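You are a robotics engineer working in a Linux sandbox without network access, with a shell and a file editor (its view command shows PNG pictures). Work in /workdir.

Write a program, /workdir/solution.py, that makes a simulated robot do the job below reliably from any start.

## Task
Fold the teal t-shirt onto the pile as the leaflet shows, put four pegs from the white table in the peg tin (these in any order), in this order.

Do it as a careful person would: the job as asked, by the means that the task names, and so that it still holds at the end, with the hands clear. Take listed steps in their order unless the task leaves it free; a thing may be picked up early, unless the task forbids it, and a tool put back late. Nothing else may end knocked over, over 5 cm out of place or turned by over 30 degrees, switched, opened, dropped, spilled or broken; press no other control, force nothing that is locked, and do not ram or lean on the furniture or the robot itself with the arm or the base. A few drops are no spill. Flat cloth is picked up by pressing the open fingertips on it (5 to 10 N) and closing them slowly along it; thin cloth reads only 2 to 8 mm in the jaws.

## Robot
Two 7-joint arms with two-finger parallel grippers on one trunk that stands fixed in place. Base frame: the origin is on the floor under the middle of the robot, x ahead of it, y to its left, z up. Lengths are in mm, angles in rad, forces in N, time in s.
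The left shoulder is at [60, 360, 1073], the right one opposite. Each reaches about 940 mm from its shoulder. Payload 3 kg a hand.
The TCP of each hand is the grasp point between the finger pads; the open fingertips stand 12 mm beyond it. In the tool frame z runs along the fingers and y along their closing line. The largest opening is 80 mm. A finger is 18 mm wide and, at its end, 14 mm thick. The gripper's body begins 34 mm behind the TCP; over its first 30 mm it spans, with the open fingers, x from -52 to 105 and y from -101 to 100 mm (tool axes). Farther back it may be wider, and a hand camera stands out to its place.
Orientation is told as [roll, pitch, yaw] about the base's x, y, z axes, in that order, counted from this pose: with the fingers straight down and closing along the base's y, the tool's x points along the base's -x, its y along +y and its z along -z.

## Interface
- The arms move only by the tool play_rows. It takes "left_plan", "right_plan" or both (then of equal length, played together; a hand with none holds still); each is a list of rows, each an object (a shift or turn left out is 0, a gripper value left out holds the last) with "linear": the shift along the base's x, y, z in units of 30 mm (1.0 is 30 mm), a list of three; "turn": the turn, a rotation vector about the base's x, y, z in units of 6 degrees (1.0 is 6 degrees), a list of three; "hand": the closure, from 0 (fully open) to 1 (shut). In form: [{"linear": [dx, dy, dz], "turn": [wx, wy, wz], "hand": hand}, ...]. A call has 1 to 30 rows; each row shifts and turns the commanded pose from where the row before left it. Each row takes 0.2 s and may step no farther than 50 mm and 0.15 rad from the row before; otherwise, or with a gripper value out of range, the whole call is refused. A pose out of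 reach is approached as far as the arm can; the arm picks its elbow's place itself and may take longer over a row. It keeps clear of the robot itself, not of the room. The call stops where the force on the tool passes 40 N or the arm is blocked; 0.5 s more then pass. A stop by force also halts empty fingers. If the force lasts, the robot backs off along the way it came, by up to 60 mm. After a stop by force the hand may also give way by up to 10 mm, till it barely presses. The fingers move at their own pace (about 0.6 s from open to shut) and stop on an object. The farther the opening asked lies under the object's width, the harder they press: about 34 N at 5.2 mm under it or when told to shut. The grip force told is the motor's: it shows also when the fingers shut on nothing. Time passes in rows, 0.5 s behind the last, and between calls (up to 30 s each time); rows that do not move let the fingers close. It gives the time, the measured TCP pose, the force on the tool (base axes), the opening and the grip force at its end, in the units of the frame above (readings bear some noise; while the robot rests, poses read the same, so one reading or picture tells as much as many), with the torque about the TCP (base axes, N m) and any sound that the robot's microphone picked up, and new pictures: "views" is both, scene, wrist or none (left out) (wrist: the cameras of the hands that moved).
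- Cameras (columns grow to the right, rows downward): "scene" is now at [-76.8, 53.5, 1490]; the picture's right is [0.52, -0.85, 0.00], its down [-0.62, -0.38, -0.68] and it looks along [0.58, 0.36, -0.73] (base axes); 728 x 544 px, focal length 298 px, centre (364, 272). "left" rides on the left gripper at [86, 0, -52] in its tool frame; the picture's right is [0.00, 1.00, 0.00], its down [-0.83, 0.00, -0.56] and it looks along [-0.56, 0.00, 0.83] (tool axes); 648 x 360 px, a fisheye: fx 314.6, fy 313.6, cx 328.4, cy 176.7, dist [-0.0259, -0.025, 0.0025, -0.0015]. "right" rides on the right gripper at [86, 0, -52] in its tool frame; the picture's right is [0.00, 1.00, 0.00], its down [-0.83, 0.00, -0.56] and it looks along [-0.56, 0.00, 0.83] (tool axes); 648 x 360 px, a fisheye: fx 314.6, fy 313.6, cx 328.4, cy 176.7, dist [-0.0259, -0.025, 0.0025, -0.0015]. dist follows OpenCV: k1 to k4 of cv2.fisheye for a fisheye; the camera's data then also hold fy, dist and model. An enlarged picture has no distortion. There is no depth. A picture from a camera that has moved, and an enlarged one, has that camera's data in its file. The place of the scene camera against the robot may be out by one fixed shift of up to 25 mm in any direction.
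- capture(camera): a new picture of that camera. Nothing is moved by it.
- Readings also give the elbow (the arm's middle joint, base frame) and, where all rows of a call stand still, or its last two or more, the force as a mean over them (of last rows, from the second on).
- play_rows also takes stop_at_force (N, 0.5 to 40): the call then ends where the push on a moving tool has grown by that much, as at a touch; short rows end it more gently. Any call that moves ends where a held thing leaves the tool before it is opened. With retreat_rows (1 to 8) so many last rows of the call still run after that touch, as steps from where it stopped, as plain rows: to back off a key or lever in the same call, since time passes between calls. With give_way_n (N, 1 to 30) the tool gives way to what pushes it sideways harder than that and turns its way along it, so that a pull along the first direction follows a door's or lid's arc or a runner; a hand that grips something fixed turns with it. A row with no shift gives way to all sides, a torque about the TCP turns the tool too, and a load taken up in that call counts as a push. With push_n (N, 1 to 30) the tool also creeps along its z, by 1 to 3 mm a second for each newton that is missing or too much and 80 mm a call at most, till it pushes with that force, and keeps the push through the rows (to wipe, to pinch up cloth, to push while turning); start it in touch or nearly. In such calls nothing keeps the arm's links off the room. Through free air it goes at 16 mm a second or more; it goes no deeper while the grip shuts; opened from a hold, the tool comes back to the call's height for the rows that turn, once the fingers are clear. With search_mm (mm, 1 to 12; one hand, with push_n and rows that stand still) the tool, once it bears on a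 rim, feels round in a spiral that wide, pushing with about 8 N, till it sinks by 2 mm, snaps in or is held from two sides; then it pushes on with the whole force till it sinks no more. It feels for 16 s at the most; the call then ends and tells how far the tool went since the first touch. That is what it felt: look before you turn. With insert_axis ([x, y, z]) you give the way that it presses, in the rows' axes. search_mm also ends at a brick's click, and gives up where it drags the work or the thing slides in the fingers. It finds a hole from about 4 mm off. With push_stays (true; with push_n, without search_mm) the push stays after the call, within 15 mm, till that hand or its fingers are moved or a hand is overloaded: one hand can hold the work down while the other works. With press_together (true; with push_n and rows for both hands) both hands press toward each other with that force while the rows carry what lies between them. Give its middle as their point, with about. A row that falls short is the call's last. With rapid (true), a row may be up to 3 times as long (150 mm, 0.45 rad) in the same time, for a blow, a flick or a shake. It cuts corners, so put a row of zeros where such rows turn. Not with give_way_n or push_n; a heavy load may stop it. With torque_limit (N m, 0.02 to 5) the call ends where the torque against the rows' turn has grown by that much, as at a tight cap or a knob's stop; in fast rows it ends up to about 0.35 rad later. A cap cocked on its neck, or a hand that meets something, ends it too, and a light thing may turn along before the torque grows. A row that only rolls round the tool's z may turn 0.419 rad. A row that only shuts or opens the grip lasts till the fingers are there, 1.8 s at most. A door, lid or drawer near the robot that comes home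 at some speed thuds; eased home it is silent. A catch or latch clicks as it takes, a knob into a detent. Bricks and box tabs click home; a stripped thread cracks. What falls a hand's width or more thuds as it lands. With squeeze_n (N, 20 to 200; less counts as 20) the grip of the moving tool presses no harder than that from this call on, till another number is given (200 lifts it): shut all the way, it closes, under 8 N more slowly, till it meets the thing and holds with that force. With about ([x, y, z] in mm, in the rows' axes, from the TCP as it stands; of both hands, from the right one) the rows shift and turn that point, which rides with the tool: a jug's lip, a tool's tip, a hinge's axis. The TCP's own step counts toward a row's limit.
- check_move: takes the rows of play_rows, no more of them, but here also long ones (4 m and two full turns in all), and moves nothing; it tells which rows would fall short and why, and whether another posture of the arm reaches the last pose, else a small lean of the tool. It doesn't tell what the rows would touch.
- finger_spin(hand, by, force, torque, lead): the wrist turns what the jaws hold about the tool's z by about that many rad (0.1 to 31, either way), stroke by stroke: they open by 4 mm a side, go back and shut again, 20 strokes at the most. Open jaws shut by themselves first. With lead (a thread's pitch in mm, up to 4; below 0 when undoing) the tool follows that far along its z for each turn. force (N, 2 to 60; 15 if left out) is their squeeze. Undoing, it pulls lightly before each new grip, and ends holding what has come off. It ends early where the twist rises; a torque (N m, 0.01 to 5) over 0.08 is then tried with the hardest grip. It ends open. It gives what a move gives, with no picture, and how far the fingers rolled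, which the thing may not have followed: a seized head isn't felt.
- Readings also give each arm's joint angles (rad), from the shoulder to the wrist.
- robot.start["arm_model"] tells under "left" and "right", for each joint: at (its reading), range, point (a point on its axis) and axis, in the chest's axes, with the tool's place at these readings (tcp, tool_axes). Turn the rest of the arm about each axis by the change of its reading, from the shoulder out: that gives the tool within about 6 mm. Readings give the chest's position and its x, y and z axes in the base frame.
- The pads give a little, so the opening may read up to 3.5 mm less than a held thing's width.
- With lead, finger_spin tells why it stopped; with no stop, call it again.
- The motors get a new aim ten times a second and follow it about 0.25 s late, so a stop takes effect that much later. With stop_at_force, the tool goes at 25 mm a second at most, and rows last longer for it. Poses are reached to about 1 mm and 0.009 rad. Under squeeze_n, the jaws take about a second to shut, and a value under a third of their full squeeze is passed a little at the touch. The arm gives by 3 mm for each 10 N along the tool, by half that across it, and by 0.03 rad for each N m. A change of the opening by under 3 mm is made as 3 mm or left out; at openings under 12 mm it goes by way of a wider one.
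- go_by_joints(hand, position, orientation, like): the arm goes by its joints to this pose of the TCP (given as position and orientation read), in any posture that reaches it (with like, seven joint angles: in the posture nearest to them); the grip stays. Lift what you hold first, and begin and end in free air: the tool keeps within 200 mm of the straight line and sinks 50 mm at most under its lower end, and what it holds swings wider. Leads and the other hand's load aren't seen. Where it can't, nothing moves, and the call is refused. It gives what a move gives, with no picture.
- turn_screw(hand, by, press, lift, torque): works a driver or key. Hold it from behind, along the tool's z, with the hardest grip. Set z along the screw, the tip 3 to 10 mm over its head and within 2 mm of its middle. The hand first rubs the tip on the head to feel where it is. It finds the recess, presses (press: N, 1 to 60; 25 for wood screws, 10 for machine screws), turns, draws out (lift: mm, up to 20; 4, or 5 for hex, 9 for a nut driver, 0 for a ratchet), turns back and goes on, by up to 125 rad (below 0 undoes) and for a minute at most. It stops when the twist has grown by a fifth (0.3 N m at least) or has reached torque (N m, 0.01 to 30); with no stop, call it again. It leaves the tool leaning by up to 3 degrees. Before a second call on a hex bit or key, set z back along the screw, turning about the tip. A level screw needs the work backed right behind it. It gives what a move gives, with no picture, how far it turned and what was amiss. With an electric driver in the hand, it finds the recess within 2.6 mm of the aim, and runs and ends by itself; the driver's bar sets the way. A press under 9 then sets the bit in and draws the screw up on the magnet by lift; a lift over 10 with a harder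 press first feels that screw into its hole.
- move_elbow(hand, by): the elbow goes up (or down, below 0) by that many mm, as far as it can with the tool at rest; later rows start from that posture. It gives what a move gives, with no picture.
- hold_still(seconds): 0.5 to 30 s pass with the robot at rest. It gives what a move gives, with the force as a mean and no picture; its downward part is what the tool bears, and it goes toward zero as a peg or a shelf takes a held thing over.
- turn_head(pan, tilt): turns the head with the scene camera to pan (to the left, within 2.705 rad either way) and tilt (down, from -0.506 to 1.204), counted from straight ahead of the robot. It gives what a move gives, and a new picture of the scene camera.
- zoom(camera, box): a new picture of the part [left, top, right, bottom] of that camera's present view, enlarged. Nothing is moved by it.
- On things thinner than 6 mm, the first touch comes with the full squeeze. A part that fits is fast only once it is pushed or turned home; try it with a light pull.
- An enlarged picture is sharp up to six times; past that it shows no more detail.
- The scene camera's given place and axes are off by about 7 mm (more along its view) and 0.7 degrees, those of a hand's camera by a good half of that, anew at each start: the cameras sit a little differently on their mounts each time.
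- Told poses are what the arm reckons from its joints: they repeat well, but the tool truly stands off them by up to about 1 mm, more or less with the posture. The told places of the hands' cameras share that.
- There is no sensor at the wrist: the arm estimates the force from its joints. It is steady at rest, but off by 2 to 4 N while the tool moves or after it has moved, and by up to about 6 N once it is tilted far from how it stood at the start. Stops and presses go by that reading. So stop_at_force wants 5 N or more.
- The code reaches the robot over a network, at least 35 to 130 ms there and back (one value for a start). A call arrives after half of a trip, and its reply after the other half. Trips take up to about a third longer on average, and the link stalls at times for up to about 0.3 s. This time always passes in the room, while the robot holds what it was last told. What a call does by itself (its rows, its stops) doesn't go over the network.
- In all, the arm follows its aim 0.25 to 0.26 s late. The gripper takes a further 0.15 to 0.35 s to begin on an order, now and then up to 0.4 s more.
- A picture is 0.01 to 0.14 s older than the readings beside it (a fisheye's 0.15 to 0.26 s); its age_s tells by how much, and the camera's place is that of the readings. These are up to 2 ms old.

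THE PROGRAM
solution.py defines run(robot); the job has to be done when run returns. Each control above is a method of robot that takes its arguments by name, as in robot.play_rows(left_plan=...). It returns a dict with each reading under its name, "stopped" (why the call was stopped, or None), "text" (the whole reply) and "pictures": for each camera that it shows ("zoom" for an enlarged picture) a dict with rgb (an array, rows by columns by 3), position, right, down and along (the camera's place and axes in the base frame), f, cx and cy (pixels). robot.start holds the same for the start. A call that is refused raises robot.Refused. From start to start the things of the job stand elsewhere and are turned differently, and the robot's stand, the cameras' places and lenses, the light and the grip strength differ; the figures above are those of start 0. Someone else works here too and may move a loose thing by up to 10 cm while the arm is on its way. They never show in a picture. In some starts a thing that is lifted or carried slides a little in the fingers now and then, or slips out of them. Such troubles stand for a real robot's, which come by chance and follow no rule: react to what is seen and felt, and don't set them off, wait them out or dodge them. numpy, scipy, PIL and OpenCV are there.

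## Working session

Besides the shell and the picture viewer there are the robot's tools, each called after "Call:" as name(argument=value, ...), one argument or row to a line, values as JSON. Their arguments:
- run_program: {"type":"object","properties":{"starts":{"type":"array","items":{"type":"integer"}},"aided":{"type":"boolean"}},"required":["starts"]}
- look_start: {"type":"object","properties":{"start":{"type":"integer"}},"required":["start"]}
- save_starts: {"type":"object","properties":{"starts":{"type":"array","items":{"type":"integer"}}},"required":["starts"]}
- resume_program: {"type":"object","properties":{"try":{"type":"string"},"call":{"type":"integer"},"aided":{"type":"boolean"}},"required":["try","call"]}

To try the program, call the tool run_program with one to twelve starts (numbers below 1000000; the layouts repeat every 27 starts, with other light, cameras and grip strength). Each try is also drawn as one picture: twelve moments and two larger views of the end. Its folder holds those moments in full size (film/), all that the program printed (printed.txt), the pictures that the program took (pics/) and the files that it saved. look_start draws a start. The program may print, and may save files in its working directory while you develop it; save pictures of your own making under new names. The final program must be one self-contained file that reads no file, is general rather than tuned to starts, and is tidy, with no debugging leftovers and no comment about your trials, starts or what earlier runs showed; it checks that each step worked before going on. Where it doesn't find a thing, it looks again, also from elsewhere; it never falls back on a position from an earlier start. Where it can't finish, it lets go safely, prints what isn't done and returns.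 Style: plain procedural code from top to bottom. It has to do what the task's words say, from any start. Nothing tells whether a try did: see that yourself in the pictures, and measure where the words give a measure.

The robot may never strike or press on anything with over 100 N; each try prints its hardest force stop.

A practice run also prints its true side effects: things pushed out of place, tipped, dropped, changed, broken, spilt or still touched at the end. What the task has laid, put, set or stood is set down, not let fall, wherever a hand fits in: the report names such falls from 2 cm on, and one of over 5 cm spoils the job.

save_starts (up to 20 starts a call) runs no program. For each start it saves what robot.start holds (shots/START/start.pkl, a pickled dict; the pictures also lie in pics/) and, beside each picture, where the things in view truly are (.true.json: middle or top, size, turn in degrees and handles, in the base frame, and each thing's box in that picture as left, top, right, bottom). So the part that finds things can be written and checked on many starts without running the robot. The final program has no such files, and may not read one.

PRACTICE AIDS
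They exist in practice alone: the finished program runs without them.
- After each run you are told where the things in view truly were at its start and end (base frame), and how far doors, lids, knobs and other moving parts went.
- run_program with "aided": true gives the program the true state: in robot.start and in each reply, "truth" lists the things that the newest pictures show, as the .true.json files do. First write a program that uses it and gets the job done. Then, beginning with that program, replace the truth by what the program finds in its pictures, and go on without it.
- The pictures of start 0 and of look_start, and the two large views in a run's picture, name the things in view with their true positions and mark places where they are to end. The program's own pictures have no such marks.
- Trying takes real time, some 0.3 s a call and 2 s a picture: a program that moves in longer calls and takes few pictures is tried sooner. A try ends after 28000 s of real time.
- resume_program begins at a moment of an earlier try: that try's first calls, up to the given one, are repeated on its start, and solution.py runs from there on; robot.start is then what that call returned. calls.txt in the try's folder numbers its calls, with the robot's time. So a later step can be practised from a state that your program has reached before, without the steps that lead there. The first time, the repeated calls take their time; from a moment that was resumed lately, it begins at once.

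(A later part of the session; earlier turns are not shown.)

```bash
cd /workdir; cat src/50_pegs.py src/60_pile.py src/70_shirt.py
```

```text
# ---------------------------------------------------------------- pegs

def holds_peg(hand):
    return 5 < reading(hand, "opening") < 26


def pick_peg(hand, peg, lean=0.0):
    """Take a peg across its middle, with the fingers leaning along it by that angle."""
    for _ in range(3):
        yaw = easy_yaw(hand, peg["middle"], peg["angle"])
        move({hand: [raised(hand, 880), at(peg["middle"], 880, yaw, opening=80)]})
        close = find_pegs(photo(hand), grid(peg["middle"], 150, 1.0), 1.0)
        close = [other for other in close if other["free"]]
        if not close:
            return False
        expected, peg = peg, min(close, key=lambda other: distance(other["middle"], peg["middle"]))
        if distance(peg["middle"], expected["middle"]) < 15:
            break
    yaw = easy_yaw(hand, peg["middle"], peg["angle"])
    leaning = lean * heading(yaw)
    move({hand: [at(peg["middle"], TABLE + 50, yaw, leaning, 40)]})
    if move({hand: [at(peg["middle"], TABLE + 16, yaw, leaning)]}, stop_at_force=15):
        set_jaws([hand], 0, squeeze_n=40)
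    move({hand: [raised(hand, PEG_CARRY)]}, step=25)
    if not holds_peg(hand):
        set_jaws([hand], 60)
    return holds_peg(hand)


def carry_peg(hand, pose):
    """Carry the peg to above its place, as low as the things on the way allow."""
    start = pose_now(hand)
    way = start[:2] + np.linspace(0, 1, 40)[:, None] * (pose[:2] - start[:2])
    height = on_map(state["heights"], way).max()
    move({hand: [raised(hand, height), np.r_[pose[:2], max(height, pose[2]), pose[3:]], pose]}, step=35)
    return holds_peg(hand)


def set_peg_down(hand, floor, highest):
    """Lower the peg till it rests, and let go unless it rests too high."""
    pose = pose_now(hand)
    move({hand: [np.r_[pose[:2], floor + 16, pose[3:]]]}, stop_at_force=7)
    rests = reading(hand, "position")[2] < highest
    if rests:
        set_jaws([hand], 30)
    move({hand: [raised(hand, 830)]}, step=20)
    return rests


def shift_peg(hand, peg, spot):
    """Lay a peg on another spot of the table."""
    if pick_peg(hand, peg) and carry_peg(hand, at(spot, PEG_CARRY, easy_yaw(hand, spot, bearing(spot - SHOULDER[hand])))):
        set_peg_down(hand, TABLE, np.inf)


def peg_into_tin(peg, count):
    """Lay a peg in the tin; the pegs go side by side in two layers."""
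    def place():
        outward = unit(state["tin"]["middle"] - SHOULDER["left"])
        spot = state["tin"]["middle"] - 6 * outward + (13 if count % 2 else -13) * leftward(outward)
        pose = with_reach("left", at(spot, TABLE + 30, bearing(outward)))
        pose[2] = TABLE + 70
        return pose

    if not pick_peg("left", peg, min(22, np.linalg.norm(place()[4:6]))):
        return False
    for attempt in range(3):
        if not carry_peg("left", place()):
            return False
        if set_peg_down("left", TABLE + 4, TABLE + 52 + 20 * attempt):
            return True
        locate("tin", "red", find_tin, survey()[0])
    return False


def in_easy_reach(hand, xy):
    gap = np.linalg.norm(np.asarray(xy) - SHOULDER[hand], axis=-1)
    return (gap > 330) & (gap < 785)


def free_spot(allowed, near):
    """The allowed spot with room for a peg and the fingers that is nearest to a place."""
    for room in (75, 60, 48):
        spots = MAP[allowed & (state["room"] > room)]
        if len(spots):
            return spots[np.argmin(np.linalg.norm(spots - near, axis=1))]
    return None


def hand_over_spot(peg):
    return free_spot(in_easy_reach("left", MAP) & in_easy_reach("right", MAP), peg["middle"])


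def clear_pegs(area, hands=HANDS):
    """Move the pegs that can be taken out of an area of the map, to the tin's side where they can get there."""
    for _ in range(12):
        pegs = [peg for peg in survey(hands)[1] if peg["free"] and on_map(area, peg["middle"])
                and any(reaches(hand, peg["middle"], 10) for hand in hands)]
        if not pegs:
            return
        peg = max(pegs, key=lambda other: other["middle"][1])
        hand = next(hand for hand in hands if reaches(hand, peg["middle"], 10))
        spot = hand_over_spot(peg) if hand == "right" and len(hands) == 2 else None
        if spot is None:
            spot = free_spot(in_easy_reach(hand, MAP) & ~area, [500, 450 * SIDE[hand]])
        if spot is None:
            return
        shift_peg(hand, peg, spot)


def pegs_into_tin():
    """Put every peg that lies on the table in the tin. Gives how many went in."""
    count = 0
    for _ in range(20):
        seen, pegs = survey()
        pegs = [peg for peg in pegs if peg["misfit"] < 12]
        if not pegs:
            break
        locate("tin", "red", find_tin, seen)
        peg = max(pegs, key=lambda other: other["middle"][1])
        if reaches("left", peg["middle"], 15):
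            count += peg_into_tin(peg, count)
        elif reaches("right", peg["middle"], 25) and hand_over_spot(peg) is not None:
            shift_peg("right", peg, hand_over_spot(peg))
        else:
            break
    return count


# ---------------------------------------------------------------- sliding the pile

def pusher(middle, direction, back, yaw, lean):
    """The right hand's pose against a side of the pile, as low as its body lets it go over the pile's edge."""
    pose = with_reach("right", at(middle - back * heading(direction), TABLE + 17, yaw, lean * heading(direction), 80))
    cos, sin = heading(max(0.0, -pose[4:6] @ heading(direction)))
    pose[2] = max(pose[2], PILE_TOP + 3 - 34 * cos + 52 * sin)
    return pose


def push_pile(side, goal, goal_angle, lean):
    """Push a side of the pile with both open fingers; side is the push's direction, counted from the collar's."""
    middle, direction = state["pile"]["middle"], state["pile"]["angle"] + side
    slant = np.clip(wrap(bearing(goal - middle) - direction), -14, 14)
    shift = (goal - middle) @ heading(direction) / heading(slant)[0] * heading(direction + slant)
    turn = np.clip(wrap(goal_angle - state["pile"]["angle"]), *np.linalg.norm(shift) / np.array([-9, 9]))
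    back = PILE_REACH[side % 180 // 90] + 7
    leans = lean or not reaches("right", middle - (back + 20) * heading(direction))
    yaw = easy_yaw("right", middle, direction + (180 if lean else 0), 360 if leans else 180, turn)
    start = pusher(middle, direction, back + 20, yaw, lean)
    move({"right": [raised("right", 900), at(start, 900, yaw, opening=80), np.r_[start[:2], TABLE + 80, start[3:]]]})
    if move({"right": [start]}, stop_at_force=12):
        move({"right": [pusher(middle + share * shift, direction + share * turn, back, yaw + share * turn, lean)
                        for share in np.linspace(0, 1, 6)]}, step=10)
    last = pose_now("right")
    last[:2] -= 15 * heading(direction + turn)
    move({"right": [last, np.r_[last[:2], TABLE + 90, last[3:]], at(last, 900)]}, step=30)
    park("right")


def slide_pile(goal, goal_angle, tolerance, look, lean=0.0):
    """Bring the pile to a place by pushes on its sides, looking after each. Tells whether it is there."""
    for _ in range(8):
        pile = state["pile"]
        if distance(pile["middle"], goal) < tolerance:
            return True
        lengths = {side: (goal - pile["middle"]) @ heading(pile["angle"] + side) for side in (180, 270, 90, 0)}
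        side = next(side for side in lengths if lengths[side] > max(0.6 * tolerance, 0.27 * max(lengths.values())))
        push_pile(side, goal, goal_angle, lean)
        look()
        log('PILE', side, state['pile']['middle'], state['pile']['angle'], [(t['centre'], t['yaw']) for n in ('yellow', 'red') for t in truth('folded %s t-shirt' % n)])
    return distance(state["pile"]["middle"], goal) < tolerance


def look_at_pile():
    near = state["pile"]["middle"]
    found = find_pile(scene_photo(near, 330), near)
    if found:
        state["pile"] = found
    else:
        locate("pile", "yellow", find_pile, survey()[0])


def dock_for(packet):
    """The nearest place and angle for the pile at which both hands reach over it, beside the folded shirt."""
    pile = state["pile"]
    for place in sorted(grid([600, -300], 200, 10).reshape(-1, 2), key=lambda xy: distance(xy, pile["middle"])):
        angle = np.clip(5, pile["angle"], pile["angle"] + distance(place, pile["middle"]) / 13)
        axes = np.array([heading(angle), heading(angle + 90)])
        corners = place + np.array([(1, 1), (1, -1), (-1, 1), (-1, -1)]) * PILE_REACH @ axes
        if (distance(place + [125, 64] @ axes, SHOULDER["left"]) < 890 and usable(corners).all()
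                and corners[:, 1].max() < packet[1] - 175):
            return place, angle
    raise GiveUp("there is no place for the pile within reach of both hands")


def pile_area():
    """The part of the map over which the pile and the hand that pushes it may pass."""
    ends = np.array([state["pile"]["middle"], dock_for(state["hem"])[0]])
    return np.all((MAP > ends.min(0) - 190) & (MAP < ends.max(0) + 190), -1)

# ---------------------------------------------------------------- seeing the shirt

def shirt_mask(picture, z=TABLE + 3):
    """The part of the table's map that the shirt covers; what hangs over the edge is counted as if it lay flat."""
    over = np.maximum(0, (state["edge"] - MAP) @ state["inward"] - 10) * (picture["camera"] == "scene")
    seen = colours(picture, MAP + 0.6 * over[..., None] * state["inward"], z - 0.85 * over)
    teal = opened(seen["teal"] & ~state["leaflet"] & ~on_table(MAP, 620), 1)
    flower = gap_to(closed(opened(seen["cream"], 2) & on_table(MAP) & (gap_to(teal) < 40), 14)) < 6
    parts = blobs(closed(teal | flower, 1), 300)
    parts = [part for part in parts if np.count_nonzero(part & teal) > 0.5 * np.count_nonzero(part)]
    state["peg_gap"] = gap_to(opened(seen["brown"], 1) & usable(MAP) & (gap_to(flower) > 10))
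    return ndimage.binary_fill_holes(parts[0]) if parts else np.zeros_like(teal)


def look_at_shirt(hands=HANDS):
    """The shirt's mask from the scene camera, with these hands out of the way."""
    park(*hands)
    rough = MAP[shirt_mask(photo("scene"))]
    if not len(rough):
        raise GiveUp("the shirt is not in view")
    return shirt_mask(scene_photo((rough.min(0) + rough.max(0)) / 2, np.ptp(rough, axis=0).max() / 2 + 50))


def laid(shape, points):
    """Where points of the shirt's pattern lie for a shape: [x, y, collar's way, way of a fold, fold's distance]."""
    points = np.asarray(points, float) - [225, 0]
    points = points - 2 * np.maximum(0, points @ heading(shape[3]) - shape[4])[..., None] * heading(shape[3])
    return shape[:2] + points @ [heading(shape[2]), heading(shape[2] + 90)]


def drawn(shape, xy):
    """Which places of a square map the shirt covers in that shape."""
    corners = ((xy[0, 0] - laid(shape, SHIRT))[:, ::-1] / (xy[0, 0, 0] - xy[1, 0, 0]) * 16).astype(np.int32)
    folded = (SHIRT - [225, 0]) @ heading(shape[3]) > shape[4]
    canvas = np.zeros(xy.shape[:2], np.uint8)
    for part in (folded, ~folded):
        if part.any():
            cv2.fillPoly(canvas, [corners[part]], 1, shift=4)
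    return canvas > 0


def fit_shirt(mask, folds):
    """The shape, flat or folded once, that is most like the mask, and the share by which they differ."""
    middle = MAP[mask].mean(0)
    xy = grid(middle, 360, 4)
    seen = on_map(mask, xy)

    def misfit(shape):
        return np.count_nonzero(drawn(shape, xy) ^ seen) / np.count_nonzero(seen)

    shapes = []
    for fold in folds:
        offset = xy[drawn(np.r_[middle, 0, fold], xy)].mean(0) - middle
        shapes += [np.r_[middle - offset @ [heading(way), heading(way + 90)], way, fold] for way in range(0, 360, 12)]
    steps = np.r_[np.zeros((1, 5)), np.diag([10, 10, 5, 8, 15])]
    fits = [minimize(misfit, shape, method="Nelder-Mead", options={"initial_simplex": shape + steps, "maxfev": 250})
            for shape in sorted(shapes, key=misfit)[:12]]
    best = min(fits, key=lambda fit: fit.fun)
    return best.x, best.fun


def fit_flat(mask):
    """The flat shape with its collar toward the robot that holds the mask, and the share of it that is bare."""
    middle = MAP[mask].mean(0)
    xy = grid(middle, 330, 2)
    seen, top = on_map(mask, xy), on_table(xy, -10)

    def misfit(place):
        pattern = drawn(np.r_[place, 0, 400], xy)
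        return np.sum(top * ((pattern & ~seen) + 2 * (seen & ~pattern))) / np.count_nonzero(pattern)

    start = np.r_[middle, 180]
    fit = minimize(misfit, start, method="Nelder-Mead", options={"initial_simplex": start + np.eye(4, 3) * 8})
    return np.r_[fit.x, 0, 400], fit.fun


def in_pattern(shape, mask):
    """The mask's points counted from the flat shape's hem toward its collar, and from its middle line."""
    return (MAP[mask] - shape[:2]) @ np.array([heading(shape[2]), heading(shape[2] + 90)]).T + [225, 0]


def best_bite(mask, near, outward, yaw, window, depth=9):
    """The place near a corner, farthest in its outward direction, at which both fingertips come down on cloth."""
    xy = grid(near, window, 2.0).reshape(-1, 2)
    fits = (np.linalg.norm(xy - near, axis=1) < window) & (on_map(state["peg_gap"], xy) > 32) & on_table(xy, 12)
    for offset in ((0, 0), (11, 0), (-11, 0), (0, depth), (0, -depth)):
        fits &= on_map(mask, xy + np.array(offset) @ [heading(yaw), heading(yaw + 90)])
    return xy[fits][np.argmax(xy[fits] @ outward)] if fits.any() else None


def flower_shows(x, y, z):
    """Whether the flower faces the robot on the shirt that hangs by its hem from this place."""
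    patch = grid([z - 300, y], 70, 2.0)
    picture = scene_photo([x, y], 220, z - 280)
    seen = colours(picture, np.stack([np.full(patch.shape[:2], x), patch[..., 1]], -1), patch[..., 0])
    return np.mean(seen["cream"] | seen["brown"] | seen["red"]) > 0.06
```

```bash
cd /workdir; cat src/75_spread.py src/80_fold.py
```

```text
# ---------------------------------------------------------------- taking hold of cloth

def holds_cloth(hand):
    return state["opening"][hand] == 0 and 0.8 < reading(hand, "opening") < 20


def pinch(bites, opening=28):
    """Press the open fingertips on the cloth at these poses, shut them and lift a little."""
    def above(height, jaws=np.nan):
        return {hand: [np.r_[pose[:2], pose[2] + height, pose[3:6], jaws]] for hand, pose in bites.items()}

    bites = {hand: with_reach(hand, pose) for hand, pose in bites.items()}
    move({hand: above(50, opening)[hand] + above(12)[hand] for hand in bites})
    if move(above(0), step=6):
        set_jaws(bites, 0, squeeze_n=200)
    move(above(15), step=15)
    return all(holds_cloth(hand) for hand in bites)


def let_go(*hands, opening=32):
    """Open the hands where they are and lift them."""
    set_jaws(hands, opening)
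    move({hand: [raised(hand, 880)] for hand in hands}, step=35)


def take_corner(hand, corner, outward, yaw, depth=9, window=90):
    """Find a corner of the shirt again with the hand's camera, and pinch it."""
    if not reaches(hand, corner):
        yaw = bearing(corner - SHOULDER[hand])
    yaw = easy_yaw(hand, corner, yaw, 360)
    for again in (0, 1, 1):
        move({hand: [raised(hand, 880), at(corner, 880, yaw, opening=28)]})
        corner = best_bite(shirt_mask(photo(hand)), corner, outward, yaw, window, depth)
        if corner is None or not reaches(hand, corner, 22):
            return False
        if pinch({hand: at(corner - 6 * again * outward, TABLE + TIP - again, yaw)}, depth + 13 + 4 * again):
            return True
        let_go(hand)
    return False


def take_pair(corners):
    """Pinch two corners, each given with its outward direction: the left one with the left hand."""
    corners = dict(zip(HANDS, sorted(corners, key=lambda corner: -corner[0][1])))
    for hand, other in (HANDS, HANDS[::-1]):
        corner, outward = corners[hand]
        if not reaches(hand, corner - 15 * outward, 15):
            if take_corner(other, corner, outward, bearing(-outward)):
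                goal = state["hem"] + [-220, 120 * SIDE[hand]]
                move({other: [raised(other, 800), at(goal, 800), at(goal, 775)]}, step=30)
            return False
    first, second = sorted(HANDS, key=lambda hand: corners[hand][0][0])
    return take_in_turn(first, corners[first], second, corners[second])


def take_in_turn(first, near, second, far):
    """Pinch the nearer corner, draw it aside if it is in the other arm's way, and pinch the farther one."""
    line = near[0] - far[0]
    if not take_corner(first, *near, bearing(-line)):
        return False
    aside = 90 * SIDE[first] + np.clip(wrap(bearing(line) - 90 * SIDE[first]), -55, 55)
    if abs(wrap(aside - bearing(line))) > 3:
        place = far[0] + (np.linalg.norm(line) - 30) * heading(aside)
        move({first: [at(place, TABLE + 45, easy_yaw(first, place, aside + 180, 360))]}, step=25)
    return take_corner(second, *far, aside) and holds_cloth(first)


# ---------------------------------------------------------------- spreading the shirt

def choose_work_place():
    """Find where the spread shirt's hem can lie: clear of the other things, and within reach of both hands."""
    things = within(MAP, state["tin"], TIN) | within(MAP, state["pile"], PILE, 8)
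    state["clear"] = gap_to(things | (gap_to(state["leaflet"]) < 28))
    options = np.array([(edge_at(y) + depth, y) for depth in range(200, 451, 5) for y in range(-200, 201, 10)])
    options = options[[all(reaches(hand, place + [-22, 60 * SIDE[hand]]) for hand in HANDS) for place in options]]
    if abs(bearing(state["inward"])) > 12 or not len(options):
        raise GiveUp("no part of the table is within reach of both hands")
    room = on_map(state["clear"], options[:, None] - SHIRT).min(1)
    score = 3 * np.minimum(room, 18) + 0.2 * np.minimum(room, 45) + 0.3 * options[:, 0] - 0.04 * np.abs(options[:, 1])
    state["hem"] = options[np.argmax(score)]


def work_area():
    return (np.abs(MAP[..., 1] - state["hem"][1]) < 330) & (MAP[..., 0] < state["hem"][0] + 100)


def pair(x, z, width, way=90.0, y=None):
    """The two hands' poses on a line through the work place, the left hand toward that direction."""
    middle = np.array([x, state["hem"][1] if y is None else y])
    return {hand: at(middle + SIDE[hand] * width / 2 * heading(way), z, way - 90 - 90 * SIDE[hand]) for hand in HANDS}


def move_pair(waypoints, step):
    """Take both hands through these pairs of poses. Tells whether they still hold the shirt."""
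    move({hand: [poses[hand] for poses in waypoints] for hand in HANDS}, step)
    return all(holds_cloth(hand) for hand in HANDS)


def trail(hand):
    """Lift the shirt clear of the table by one hand, and lay it out in a line toward that hand's side."""
    side, y = SIDE[hand], state["hem"][1]
    lanes = edge_at(y) + np.arange(150, 40, -10)
    line = np.stack([np.zeros(12), np.linspace(y - 260, y + 260, 12)], -1)
    x = max(lanes, key=lambda lane: min(90, on_map(state["clear"], line + [lane, 0]).min()))
    start = pose_now(hand)
    move({hand: [raised(hand, 1000), at((start[:2] + [x, y]) / 2, 1300, -90 * side)]}, step=40)
    other = HANDS[hand == "left"]
    if holds_cloth(hand):
        move({hand: [at([x, y + 330 * side], 1300)]}, step=35)
        clear_pegs(work_area(), [other])
        move({hand: [at([x, y - 230 * side], 1300), at([x, y + 270 * side], 815)]}, step=35)
    return holds_cloth(hand)


def take_ends(mask):
    """Get two ends of a crumpled shirt: a tip of it, and then the tip that trails farthest behind that one."""
    points = MAP[mask]
    hand = "left" if reaches("left", points.mean(0)) else "right"
    other = HANDS[hand == "left"]
    outward = heading((160 - 55 * state["tries"]) * SIDE[hand])
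    tip = best_bite(mask, points.mean(0), outward, bearing(-outward), 300, 16)
    if tip is None or not take_corner(hand, tip, outward, bearing(-outward), 16) or not trail(hand):
        return False
    points = MAP[look_at_shirt([other])]
    offsets = points - pose_now(hand)[:2]
    farthest = np.argmax(np.linalg.norm(offsets, axis=1))
    outward = unit(offsets[farthest])
    return take_corner(other, points[farthest], outward, bearing(-outward), 16) and holds_cloth(hand)


def hang(z, widest):
    """Lift the shirt by both hands and draw it taut between them. Gives their distance, or None if it is lost."""
    width = min(distance(pose_now("left"), pose_now("right")) - 10, widest)
    x = edge_at(state["hem"][1]) + 120
    if not move_pair([{hand: raised(hand, 800) for hand in HANDS}, pair(x + 40, 950, width), pair(x, z, width)], 35):
        return None
    slack = reading("right", "ft_force")[1] - reading("left", "ft_force")[1]
    while width < widest:
        width = min(width + 20, widest)
        if not move_pair([pair(x, z, width)], 10):
            return None
        if reading("right", "ft_force")[1] - reading("left", "ft_force")[1] > slack + 8:
            return width - 15
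    return width


def lay(length, width):
    """Draw the hanging shirt over the table's edge, so that it comes to lie flat, and let it go."""
    edge, (x, y) = edge_at(state["hem"][1]), state["hem"]
    last = width
    while last > 290 and on_map(state["clear"], [[x, y + last / 2], [x, y - last / 2]]).min() < 25:
        last -= 10
    top = TABLE + length
    held = move_pair([pair(edge - 35, top + 10, width), pair(edge - 40, top - 140, width), pair(edge + 15, top - 190, width),
                      pair(edge + 0.38 * (x - edge), (top + TABLE) / 2 - 35, width), pair(x - 140, 870, width),
                      pair(x - 25, 800, last), pair(x - 15, 780, last)], 25)
    let_go(*HANDS)
    return held


def swap_hands(width):
    """Lay the hem down pointing away from the robot and take it again the other way round."""
    x, y = edge_at(state["hem"][1]) + 200, state["hem"][1]
    if not move_pair([pair(x, 1200, width, 140, y - 170), pair(x, 900, width, 160, y + 20), pair(x, 775, width, 180, y + 150)], 30):
        return False
    near, far = (pose_now(hand)[:2] + [0, 15] for hand in HANDS)
    let_go(*HANDS)
    park("left")
    return take_in_turn("right", (near, heading(135)), "left", (far, heading(45)))


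def corners_of(shape, point, outward):
    """Both of the pattern's mirrored corners as they lie, each with its outward direction."""
    ends = [laid(shape, np.array([point, point - 20 * unit(outward)]) * [1, side]) for side in (1, -1)]
    return [(corner, unit(corner - inner)) for corner, inner in ends]


def stick_out(mask, corners):
    """Whether the mask ends at each of these corners."""
    points = MAP[mask]
    nearby = [(points[np.linalg.norm(points - corner, axis=1) < 90] - corner) @ outward for corner, outward in corners]
    return all(len(offsets) and -45 < offsets.max() < 30 for offsets in nearby)


def spread_by_hem():
    """With both hem corners in the hands, lay the shirt face down with its collar toward the robot."""
    width = hang(1200, 315)
    if width and flower_shows(*(pose_now("left")[:3] + pose_now("right")[:3]) / 2):
        width = hang(1200, 315) if swap_hands(width) else None
    return bool(width) and lay(450, width)


def put_down():
    """Lower whatever the hands still hold onto the work place and let it go."""
    for hand in HANDS:
        if holds_cloth(hand):
            place = [edge_at(state["hem"][1]) + 180, state["hem"][1] + 150 * SIDE[hand]]
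            move({hand: [at(place, max(pose_now(hand)[2], 820)), at(place, 820)]}, step=35)
        if state["opening"][hand] == 0:
            let_go(hand)
        park(hand)


def spread():
    """Open the shirt step by step till it lies face down at the work place."""
    folds = [(way, far) for way in range(0, 360, 15) for far in range(0, 200, 25)] + [(0, 400)]
    for state["tries"] in range(TRIES):
        mask = look_at_shirt()
        shape, misfit = fit_shirt(mask, folds)
        hem, cuffs = corners_of(shape, np.array([0, 160]), [-1, 1]), corners_of(shape, np.array([325, 239]), [0.3, 1])
        note(mask, shape, misfit, stick_out(mask, hem), stick_out(mask, cuffs))
        if misfit < 0.25 and stick_out(mask, hem):
            if take_pair(hem) and spread_by_hem():
                return True
        elif take_pair(cuffs) if misfit < 0.25 and stick_out(mask, cuffs) else take_ends(mask):
            width = hang(1100, 520)
            if width:
                lay(335, width)
        put_down()
    return False

# ---------------------------------------------------------------- smoothing and folding the shirt

def on_side(shape, hand, points):
    """Where points of the pattern lie on that hand's side of the flat shirt."""
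    return laid(shape, np.array(points) * [1, -SIDE[hand]])


def brush_sleeve(hand, shape):
    """Hold the shirt down with the other hand and brush a sleeve outward with the open fingertips."""
    other = HANDS[hand == "left"]
    start, end = on_side(shape, hand, [(330, 110), (275, 275)])
    hold, way = on_side(shape, other, (290, 90)), bearing(end - start)
    yaws = easy_yaw(hand, start, way + 180, 360), -90 * SIDE[other]
    ways = {hand: [at(start, z, yaws[0], opening=50) for z in (860, TABLE + 40, TABLE + 18)],
            other: [at(hold, z, yaws[1], opening=50) for z in (860, TABLE + 30, TABLE + TIP + 1)]}
    move({name: [raised(name, 860)] + poses[:2] for name, poses in ways.items()})
    move({name: poses[2:] for name, poses in ways.items()}, step=8)
    move({hand: [at(end, TABLE + 18)]}, step=15)
    move({name: [raised(name, 860)] for name in HANDS})


def smooth():
    """Brush the sleeves flat. Gives the shirt's shape and how much of it is still bare."""
    for attempt in range(3):
        mask = look_at_shirt()
        shape, bare = fit_flat(mask)
        sleeve = [(265, 190), (290, 205), (315, 225), (335, 225), (350, 200)]
        rolled = [hand for hand in HANDS if not on_map(mask, on_side(shape, hand, sleeve)).all()]
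        note(mask, shape, bare, ''.join(h[0] for h in rolled))
        if not rolled or attempt == 2:
            return shape, bare
        for hand in rolled:
            brush_sleeve(hand, shape)


def arc(start, end, height, count=8):
    """Poses that carry a flap over from one pose to another."""
    poses = []
    for angle in np.linspace(0, np.pi, count + 1)[1:]:
        pose = start + (end - start) * (1 - np.cos(angle)) / 2
        pose[2] += height * np.sin(angle)
        poses.append(pose)
    return poses


def turn_in(hand, shape, point, outward, along, short, drop, lean):
    """Take the corner of the shirt near a point of the pattern and lay it over the side's fold line."""
    corner, farther = on_side(shape, hand, [point, np.add(point, outward)])
    across = heading(shape[2] - 90 * SIDE[hand])
    if not take_corner(hand, corner, unit(farther - corner), shape[2] - 180, 10, 70):
        return False
    start = pose_now(hand)
    reach = (start[:2] - shape[:2]) @ across
    end = at(on_side(shape, hand, (along, 180 - reach + short)), TABLE + drop, start[3], lean * across, 0)
    log('flap', reach - 90, (start[:2] - shape[:2]) @ heading(shape[2]) + 225)
    move({hand: arc(start, end, 0.6 * (reach - 90))}, step=20)
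    held = holds_cloth(hand)
    set_jaws([hand], 26)
    move({hand: [np.r_[end[:2] - 15 * across, end[2] + 25, end[3:6], np.nan], at(end, 880)]}, step=25)
    return held


def widths(shape, mask):
    points = in_pattern(shape, mask)
    return np.array([[f(points[np.abs(points[:, 0] - u) < 12, 1], initial=0) for u in range(30, 400, 60)] for f in (np.min, np.max)]).round()


def fold_sides(shape):
    """Fold the wearer's left side and sleeve in, then the right."""
    for hand in ("right", "left"):
        which, order, lean = state['variant'][hand]
        sleeve = [((325, 235), (0.2, 1), 335, 30, 40, lean), ((262, 192), (-1, 0.6), 268, 30, 40, lean)][which]
        hem = ((15, 145), (-0.6, 1), 12, 25, 32, lean)
        for step in (sleeve, hem)[::order]:
            done = turn_in(hand, shape, *step)
            mask = look_at_shirt()
            note(mask, shape, '%s%d%d%d' % (hand[0], which, order, lean), done, widths(shape, mask))
    return done


def close_pair(middle, z, way, width, lean=0.0):
    """Poses for both hands side by side, leaning apart to clear each other and forward by that angle."""
    return {hand: at(middle + SIDE[hand] * width / 2 * heading(way + 90), z, way - 90 * SIDE[hand],
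                     lean * heading(way) - 12 * SIDE[hand] * heading(way + 90)) for hand in HANDS}


def far_end(mask, way):
    """The middle of the far edge of the folded shirt, and its width there."""
    axes = np.array([heading(way), heading(way + 90)])
    points = MAP[mask] @ axes.T
    band = points[np.abs(points[:, 0] - points[:, 0].max() + 45) < 20, 1]
    low, high = np.percentile(band, [0.5, 99.5])
    ends = [points[np.abs(points[:, 1] - (low + high) / 2 - offset) < 8, 0].max(initial=0) for offset in (-55, 55)]
    return np.array([min(ends), (low + high) / 2]) @ axes, high - low


def take_end(middle, way, z, opening):
    """Pinch the folded shirt with both hands side by side."""
    for depth in (0, 8, 14):
        place = middle - depth * heading(way)
        move({hand: [raised(hand, 880), pose] for hand, pose in close_pair(place, 880, way, 240).items()})
        if pinch(close_pair(place, z - depth / 8, way, 124), opening):
            return True
        let_go(*HANDS)
    return False


def fold_hem(shape):
    """Fold the hem up to the collar."""
    way = wrap(shape[2] - 180)
    hem, width = far_end(look_at_shirt(), way)
    if not take_end(hem - 16 * heading(way), way, TABLE + 14, 28):
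        return False
    ends = close_pair(laid(shape, [412, 0]), TABLE + 50, way, 124, 20)
    move({hand: arc(pose_now(hand), ends[hand], 135, 10) for hand in HANDS}, step=25)
    held = all(holds_cloth(hand) for hand in HANDS)
    let_go(*HANDS, opening=34)
    return held


def turn_onto_pile(way):
    """Lift the folded shirt by its fold, and lay it on the pile the other side up."""
    fold, width = far_end(look_at_shirt(), way)
    if not take_end(fold - 16 * heading(way), way, TABLE + 16, 34):
        return False
    middle, angle = state["pile"]["middle"], state["pile"]["angle"]
    lift = [close_pair(fold - back * heading(way), TABLE + z, way, 126) for back, z in ((20, 70), (80, 200), (100, 290))]
    drape = [close_pair(middle + along * heading(angle), PILE_TOP + z, angle, 126, lean)
             for along, z, lean in ((125, 250, 10), (120, 215, 10), (30, 135, 15), (-65, 55, 25), (-98, 36, 25))]
    if not move_pair(lift + drape[:1], 25):
        return False
    held = move_pair(drape[1:], 20)
    set_jaws(HANDS, 30)
    move_pair([close_pair(middle - 125 * heading(angle), PILE_TOP + z, angle, width, 25) for z, width in ((70, 126), (130, 240))], 25)
    return held
```

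```bash
cd /workdir; cat src/99_dev.py src/mk.sh; cat /tmp/run_full.py; cat dev/notes.py dev/f.sh; ls dev start0 start0/*
```

```text
import time as _time, pickle as _pickle
_t0=_time.time()
def log(*a):
    with open('log.txt','a') as f: print(f"[{state['readings']['time']:.0f}s {_time.time()-_t0:.0f}r]",*[np.round(x,1).tolist() if isinstance(x,(np.ndarray,float)) else x for x in a],file=f)
_call=call
def call(control,**a):
    r=_call(control,**a); state['n']=state.get('n',0)+1
    bad=[k for k in r if 'out of reach' in k]
    if control in('play_rows',):
        hs=[h for h in HANDS if h+'_plan' in a]
        log('#%d'%state['n'],*[f"{h[0]} {np.round(pose_now(h)[:6]).astype(int).tolist()} F{r[h+'_ft_force']} o{r[h+'_opening']} g{r[h+'_grasp_force']}" for h in hs],(r['stopped'] or '')[:110],*[k[:30]+str(r[k])[:150] for k in bad])
    return r
def truth(name):
    return [t for t in state['readings'].get('truth',[]) if t['name']==name]
def begin0(robot):
    state.update(white={},robot=robot,readings=dict(robot.start),opening={h:(80.0 if robot.start[h+'_opening']>70 else 0.0 if robot.start[h+'_grasp_force']>10 else robot.start[h+'_opening']) for h in HANDS},mounts={c:np.zeros(6) for c in('scene','left','right')})
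_sp=scene_photo
def scene_photo(*a):
    state['last']=_sp(*a); return state['last']
def note(mask,*a,pts=None,z=743.,centre=None,half=330):
    t=truth('teal t-shirt'); t={k:t[0].get(k) for k in('own_corners','neck','lies_open','top_z')} if t else None
    state['k']=state.get('k',0)+1; log('NOTE',state['k'],*a,t)
    _pickle.dump(dict(mask=np.packbits(mask),a=a,t=t,edge=state['edge'],hem=state.get('hem'),n=state['n']),open('note%02d.pkl'%state['k'],'wb'))
    k=half/300; xy=grid([state['edge'][0]+220,state['hem'][1]] if centre is None else centre,half,k); im=top_view(state['last'],xy,z).copy()
    if pts is None and len(a) and np.shape(a[0])==(5,): pts=laid(a[0],SHIRT)
    for q in ([] if pts is None else pts): cv2.circle(im,tuple(((xy[0,0]-q)/k)[::-1].astype(int).tolist()),1,(255,0,0),-1)
    cv2.putText(im,' '.join('%.2f'%x if isinstance(x,float) else str(x)[:14] for x in a[1:]),(2,30),0,1,(255,255,0),2)
    cv2.imwrite('note%02d.jpg'%state['k'],im[...,::-1])
def prep(robot):
    begin0(robot); calibrate()
    seen,pegs=survey(); locate('pile','yellow',find_pile,seen); locate('tin','red',find_tin,seen)
    choose_work_place(); log('EDGE',state['edge'],'hem',state['hem'],'pile',state['pile']['middle'],state['pile']['angle'],'tin',state['tin']['middle'])
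def dump(name='state.pkl'):
    _pickle.dump({k:v for k,v in state.items() if k not in('robot','readings')},open(name,'wb')); log('DUMP',name,state['n'])
IDS={109400642: 0, 104040621: 1, 107899949: 2, 107840547: 3, 104160389: 4, 102760661: 5, 106380316: 6, 103700939: 7, 107760340: 8, 101130925: 9, 101260904: 10, 102540187: 11, 102110407: 12, 109020159: 13, 108270344: 14, 107120305: 15, 101279964: 16, 109130986: 17, 107430252: 18, 105580085: 19, 103810908: 20, 106140023: 21, 106550617: 22, 106950227: 23, 104980164: 24, 100860626: 25, 100530762: 26}
def ident(robot):
    return IDS.get(int(round(robot.start["right_position"][2]*10))*10000+int(round(robot.start["left_position"][2]*10))%10000,-1)
TRIES=5
#!/bin/bash
# builds a development solution.py: all parts + dev hooks + stdin
cd /workdir/src; cat [0-8]*.py 99_dev.py - > /workdir/solution.py; python3 -m py_compile /workdir/solution.py
def run(robot):
    prep(robot); k=[1,4,14,18,2,5,10,19,3,7,16,17].index(ident(robot))
    V=[(w,o,l) for w in(0,1) for o in(1,-1) for l in(0,28)]
    state['variant']={'right':V[k%8],'left':V[(k+k//8*4+1-2*(k%2))%8]}; log('variant',state['variant'])
    clear_pegs(work_area()|pile_area())
    ok=spread(); log('spread',ok); dump('spread.pkl')
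    if not ok: return
    shape,bare=smooth(); state['shape']=shape; dump('smooth.pkl')
    ok=fold_sides(shape); dump('sides.pkl')
    ok=fold_hem(shape); log('hem',ok); mask=look_at_shirt(); note(mask,shape); dump('hem.pkl')
    home=state['pile']; dock=dock_for(MAP[mask].mean(0)); log('dock',dock)
    clear_pegs(pile_area(),['right'])
    log('slid',slide_pile(*dock,15,look_at_pile)); dump('dock.pkl')
    if ok:
        log('turn',turn_onto_pile(wrap(shape[2]-180))); park(*HANDS)
        scene_photo(state['pile']['middle'],170,790); note(mask,centre=state['pile']['middle'],half=170,z=795.); dump('laid.pkl')
    def look():
        p=state['pile']; t=truth('folded yellow t-shirt') or (photo('scene') and truth('folded yellow t-shirt'))
        photo('scene'); t=truth('folded yellow t-shirt') or truth('folded red t-shirt')
        state['pile']={'middle':np.array(t[0]['centre'][:2]),'angle':t[0]['yaw']+90}
    log('back',slide_pile(home['middle'],home['angle'],20,look,35))
    scene_photo(state['pile']['middle'],170,790); note(mask,centre=state['pile']['middle'],half=170,z=795.); dump()
from lib import *
from view import load
import os
def pic_before(d,n,kind='zoom'):
    fs=[f for f in sorted(glob.glob(d+'/pics/*.png')) if int(os.path.basename(f).split('_')[0])<=n and f.endswith(kind+'.png')]
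    return fs
def calls_pics(d,kind):
    return sorted(glob.glob(d+'/pics/*_'+kind+'.png'),key=lambda f:int(os.path.basename(f).split('_')[0]))
def tile(nt,half,s):
    im=nt['view']; xy=nt['xy']; k=xy[2]
    for name,pts,col in nt.get('marks',[]):
        for q in np.reshape(pts,(-1,2)): cv2.circle(im,tuple(((xy[:2]-q)/k)[::-1].astype(int).tolist()),1 if len(pts)>10 else 3,col,-1)
    return cv2.resize(im,(s,s),interpolation=cv2.INTER_AREA)
if __name__=='__main__':
    rows=[]; S=int(sys.argv[2]) if len(sys.argv)>2 else 300
    sel=eval('slice(%s)'%sys.argv[3]) if len(sys.argv)>3 else slice(None)
    for p in sys.argv[1].split(','):
      for d in sorted(glob.glob('/workdir/runs/'+p)):
        row=[]
        for f in sorted(glob.glob(d+'/note*.jpg'))[sel]:
            im=cv2.resize(cv2.imread(f)[...,::-1],(S,S),interpolation=cv2.INTER_AREA).copy(); cv2.putText(im,d.split('start')[-1]+':'+f[-6:-4],(2,S-6),0,0.5,(255,255,0),1); row.append(im)
        rows.append(row)
    n=int(sys.argv[4]) if len(sys.argv)>4 else 0
    if n: show([i for r in rows for i in r],n)
    else:
        n=max(map(len,rows)); show([i for r in rows for i in r+[np.zeros((S,S,3))]*(n-len(r))],n)
def pic(d,n):
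    calls=[l.split() for l in open(d+'/calls.txt')]
    fs=sorted(glob.glob(d+'/pics/*.png'),key=lambda f:int(os.path.basename(f).split('_')[0]))[3:]
    f=fs[[int(c[0]) for c in calls if len(c)>3 and c[3] in('zoom','capture','turn_head')].index(n)]; k=f[:-4].split('_')[-1]
    return dict(load(f),camera='scene' if k=='zoom' else k,file=f)
def restore(d,name='state.pkl'): state.update(pickle.load(open(d+'/'+name,'rb')))
f(){ sed -e 's/F\[\([^,]*\), \([^,]*\), \([^]]*\)\]/F\1,\2,\3/g; s/ g[0-9.]*//g; s/, /,/g; s/^\[\([0-9]*\)s [0-9]*r\]/\1/' /workdir/runs/$1/log.txt | cut -c1-${2:-170}; }
dev:
cal_test.py
f.sh
layouts.py
lib.py
mk.sh
mont.py
notes.py
src_033
sv.py
t_cal.py
t_cal2.py
t_cal3.py
t_col.py
t_pad.py
t_sv.py
view.py
xlib.py
z.sh

start0:
pics

start0/pics:
000_left.json
000_left.png
000_right.json
000_right.png
000_scene.json
000_scene.png
```

```bash
cd /workdir/dev; cat lib.py | head -40; python3 notes.py '034_start1,034_start18,034_start10,034_start7' 200 '-8,None' ; ls /tmp/*.png
```

```text
import glob,pickle,json,re,sys
src=''.join(open(f).read() for f in sorted(glob.glob('/workdir/src/[0-8]*.py')))
exec(compile(src,'parts','exec'),globals())
from PIL import Image
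def zero(): state['mounts']={c:np.zeros(6) for c in('scene','left','right')}
def loadsv(s):
    d=pickle.load(open(sorted(glob.glob(f'/workdir/runs/0[23][0-9]_start{s}/data.pkl'))[0],'rb'))
    for c in d['shots']: c['rgb']=cv2.imdecode(c.pop('png'),1)
    return d
def things(s):
    th={}
    for f in glob.glob(f'/workdir/shots/{s%27}/pics/*.true.json'):
        for t in json.load(open(f))['things']: th[(t['name'],tuple(t.get('centre',t.get('top'))))]=t
    return list(th.values())
def show(ims,cols=4,out='/tmp/t.png'):
    H=max(i.shape[0] for i in ims);W=max(i.shape[1] for i in ims)
    ims=[np.pad(i if i.ndim==3 else np.dstack([i]*3),((0,H-i.shape[0]),(0,W-i.shape[1]),(0,0))).astype(np.uint8) for i in ims]
    cols=min(cols,len(ims))
    while len(ims)%cols: ims.append(ims[0]*0)
    Image.fromarray(np.vstack([np.hstack(ims[i:i+cols]) for i in range(0,len(ims),cols)])).save(out)
zero()
/tmp/m.png
/tmp/m0.png
/tmp/m1.png
/tmp/m2.png
/tmp/r13.png
/tmp/r14.png
/tmp/r15.png
/tmp/r16.png
/tmp/r17.png
/tmp/r18.png
/tmp/r19.png
/tmp/r20.png
/tmp/r21.png
/tmp/r22.png
/tmp/r23.png
/tmp/r24.png
/tmp/r25.png
/tmp/r27.png
/tmp/r28.png
/tmp/t.png
/tmp/t2.png
```

View /workdir/start0/pics/000_scene.png

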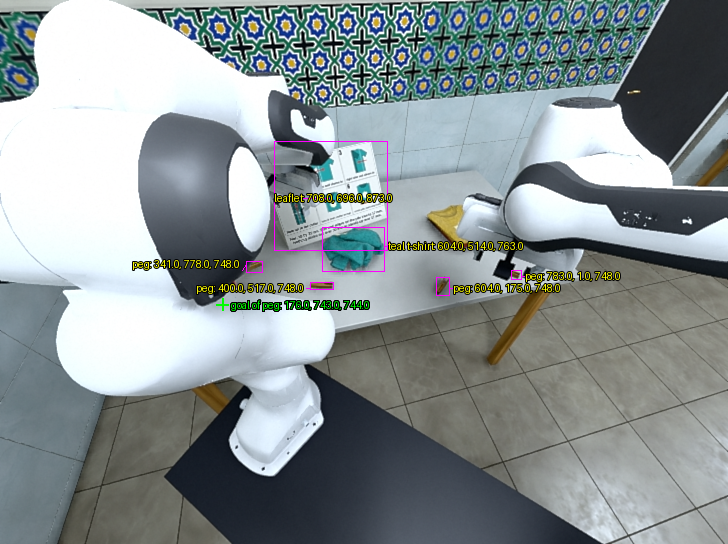

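View /tmp/t.png

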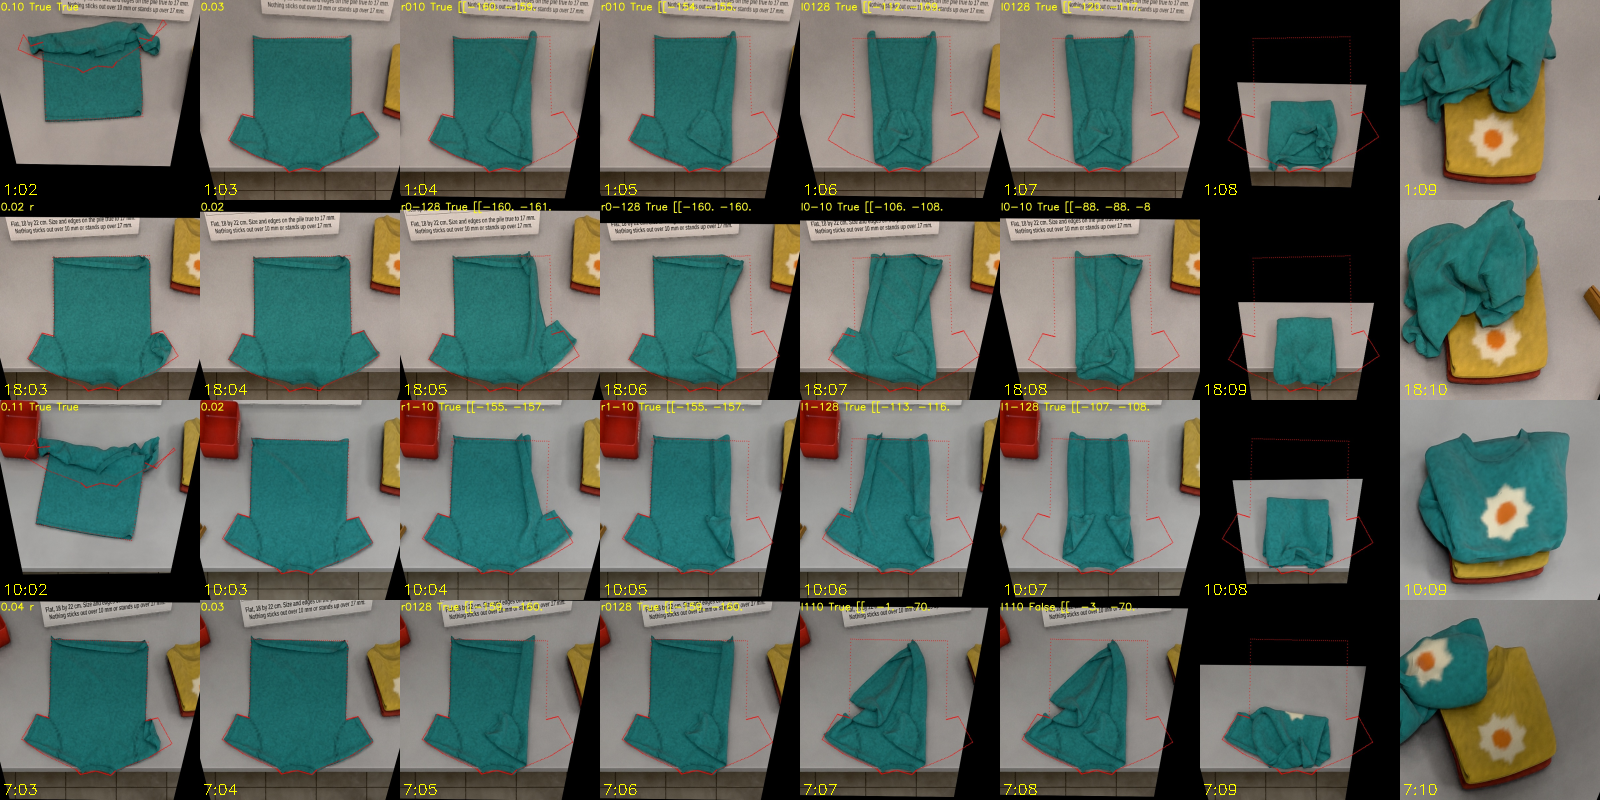

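```bash
cd /workdir; ls runs | tr '\n' ' ' | cut -c1-3000; echo; for r in 029 030 031 032; do d=$(ls -d runs/${r}_* | head -1); echo "== $d"; sed -n '/^def run/,$p' $d/solution.py | cut -c1-200 | head -14; done; ls runs/034_start18; grep -n "NOTE\|DUMP" runs/034_start18/log.txt | cut -c1-120
```

```text
003_start1 004_start19 005_start1 005_start13 005_start14 005_start16 005_start4 005_start7 006_start14 007_start14 007_start19 007_start7 008_start14 009_start14 010_start0 010_start10 010_start12 010_start13 010_start15 010_start2 010_start20 010_start24 010_start25 010_start6 010_start8 010_start9 011_start14 012_start14 013_start14 014_start14 015_start14 016_start14 017_start14 018_start14 019_start14 020_start14 021_start14 022_start14 023_start14 024_start14 025_start14 026_start14 027_start14 028_start14 029_start1 029_start11 029_start14 029_start16 029_start17 029_start3 029_start4 029_start5 029_start7 030_start18 030_start19 030_start21 030_start22 030_start23 030_start26 031_start1 031_start10 031_start2 031_start24 031_start25 031_start6 031_start8 031_start9 032_start14 032_start17 032_start19 032_start2 032_start21 032_start24 032_start4 032_start7 033_start1 033_start10 033_start14 033_start16 033_start17 033_start18 033_start19 033_start2 033_start3 033_start4 033_start5 033_start7 034_start1 034_start10 034_start14 034_start16 034_start17 034_start18 034_start19 034_start2 034_start3 034_start4 034_start5 034_start7 035_start1 

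== runs/029_start1
def run(robot):
    begin0(robot); shots=[]
    def keep(c,tag):
        c=dict(c,tag=tag); c['png']=cv2.imencode('.png',c.pop('rgb'))[1]; shots.append(c)
    move({h:[raised(h,1100),rest_pose(h)] for h in HANDS})
    state['overview']=dict(call('turn_head',pan=0.0,tilt=0.78)['pictures']['scene'],camera='scene'); keep(state['overview'],'overview')
    for y in(480,0,-480): keep(scene_photo([680,y],340),'tile')
    c=np.array(truth('teal t-shirt')[0]['centre']); log(c)
    keep(scene_photo(c,180),'cal')
    for h in HANDS:
        T=np.array([min(c[0],720),np.clip(c[1],-200,200),760])
        b=bearing(T[:2]-SHOULDER[h])
        for yaw,pitch,d in((0,0,340),(-90,0,340),(-20,30,360),(80,0,340)):
            move({h:[viewpoint(T,b+yaw*SIDE[h],pitch,d)]})
== runs/030_start18
def run(robot):
    begin0(robot); shots=[]
    def keep(c,tag,h=None):
        c=dict(c,tag=tag,hand=h,pose=h and pose_now(h)); c['png']=cv2.imencode('.png',c.pop('rgb'))[1]; shots.append(c)
    move({h:[raised(h,1100),rest_pose(h)] for h in HANDS})
    state['overview']=dict(call('turn_head',pan=0.0,tilt=0.78)['pictures']['scene'],camera='scene'); keep(state['overview'],'overview')
    for y in(480,0,-480): keep(scene_photo([680,y],340),'tile')
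    eye=state['overview']['position']
    for x,y,z in((440,130,1020),(450,130,870),(640,150,870),(500,340,870)):
        move({h:[at([x,y*SIDE[h]],z,0,(-25 if x<600 else -15,0))] for h in HANDS})
        for h in HANDS:
            p=pose_now(h); keep(scene_photo(p[:2],110,p[2]),'scenepad',h); keep(photo(h),'pad',h)
    park(*HANDS)
    _pickle.dump(dict(shots=shots,truth=state['readings'].get('truth'),start=robot.start.get('truth')),open('data.pkl','wb'))
== runs/031_start1
def run(robot):
    begin0(robot); calibrate(); log('mounts',*state['mounts'].values())
    seen,pegs=survey(); locate('pile','yellow',find_pile,seen); locate('tin','red',find_tin,seen)
    lf=MAP[state['leaflet']&(np.abs(MAP[...,1])<200)]
    log('EDGE',state['edge'],state['inward'],np.array(state['ends']),'leaf',lf[:,0].min() if len(lf) else None,'pile',state['pile'],'tin',state['tin'],*[(p['middle'].round(1).tolist(),p['free']) for p
    home=dict(state['pile']); goal=np.array([edge_at(-300)+170,-300.])
    way=home['middle']+np.linspace(0,1,20)[:,None]*(goal-home['middle'])
    area=np.min(np.linalg.norm(MAP[...,None,:]-way[::3],axis=-1),-1)<240
    area|=np.abs(MAP[...,1])<300
    clear_pegs(area)
    def look():
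        state['pile']=find_pile(scene_photo(state['pile']['middle'],400),state['pile']['middle']) or state['pile']
        locate('pile','yellow',find_pile,colours(photo('scene'),MAP,TABLE)); log('PILE',state['pile']['middle'],state['pile']['angle'])
    log('in',slide_pile(goal,np.clip(-5,home['angle']-18,home['angle']+18),35,look,False))
== runs/032_start14
def run(robot):
    prep(robot); clear_pegs(work_area())
    log('spread',spread()); m=look_at_shirt(); note(m,*fit_shirt(m,[(0,400)])); dump()
calls.txt
dock.pkl
film
film.png
hem.pkl
laid.pkl
log.txt
note01.jpg
note01.pkl
note02.jpg
note02.pkl
note03.jpg
note03.pkl
note04.jpg
note04.pkl
note05.jpg
note05.pkl
note06.jpg
note06.pkl
note07.jpg
note07.pkl
note08.jpg
note08.pkl
note09.jpg
note09.pkl
note10.jpg
note10.pkl
pics
printed.txt
sides.pkl
smooth.pkl
solution.py
spread.pkl
19:[44s 62r] NOTE 1 [790.9, 39.1, 119.3, 270.0, 0.6] 1.1 False True {'own_corners': [[637.0, 37.0, 751.0], [624.0, 20.0,
55:[134s 631r] NOTE 2 [651.5, 12.9, 352.4, 18.5, 36.4] 0.2 True False {'own_corners': [[457.0, 204.0, 742.0], [411.0, -1
74:[175s 842r] DUMP spread.pkl 115
76:[179s 846r] NOTE 3 [520.9, -8.2, 181.0, 0.0, 400.0] 0.0 r {'own_corners': [[734.0, 151.0, 755.0], [727.0, -144.0, 756
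82:[192s 886r] NOTE 4 [519.8, -10.8, 181.4, 0.0, 400.0] 0.0  {'own_corners': [[734.0, 151.0, 755.0], [727.0, -144.0, 756
83:[192s 886r] DUMP smooth.pkl 125
94:[214s 953r] NOTE 5 [519.8, -10.8, 181.4, 0.0, 400.0] r0-128 True [[-160.0, -161.0, -159.0, -161.0, -216.0, -247.0, -1
105:[234s 1035r] NOTE 6 [519.8, -10.8, 181.4, 0.0, 400.0] r0-128 True [[-160.0, -160.0, -159.0, -161.0, -216.0, -245.0, 
116:[258s 1113r] NOTE 7 [519.8, -10.8, 181.4, 0.0, 400.0] l0-10 True [[-106.0, -108.0, -123.0, -137.0, -220.0, -225.0, -
134:[289s 1235r] NOTE 8 [519.8, -10.8, 181.4, 0.0, 400.0] l0-10 True [[-88.0, -88.0, -89.0, -89.0, -90.0, -94.0, -93.0],
135:[289s 1235r] DUMP sides.pkl 181
146:[317s 1371r] NOTE 9 [519.8, -10.8, 181.4, 0.0, 400.0] {'own_corners': [[343.0, 49.0, 707.0], [340.0, -96.0, 708.0], 
147:[317s 1371r] DUMP hem.pkl 194
166:[356s 1418r] DUMP dock.pkl 217
178:[378s 1521r] NOTE 10 {'own_corners': [[584.0, -170.0, 745.0], [577.0, -291.0, 784.0], [634.0, -316.0, 783.0], [640.0
179:[378s 1521r] DUMP laid.pkl 230
```

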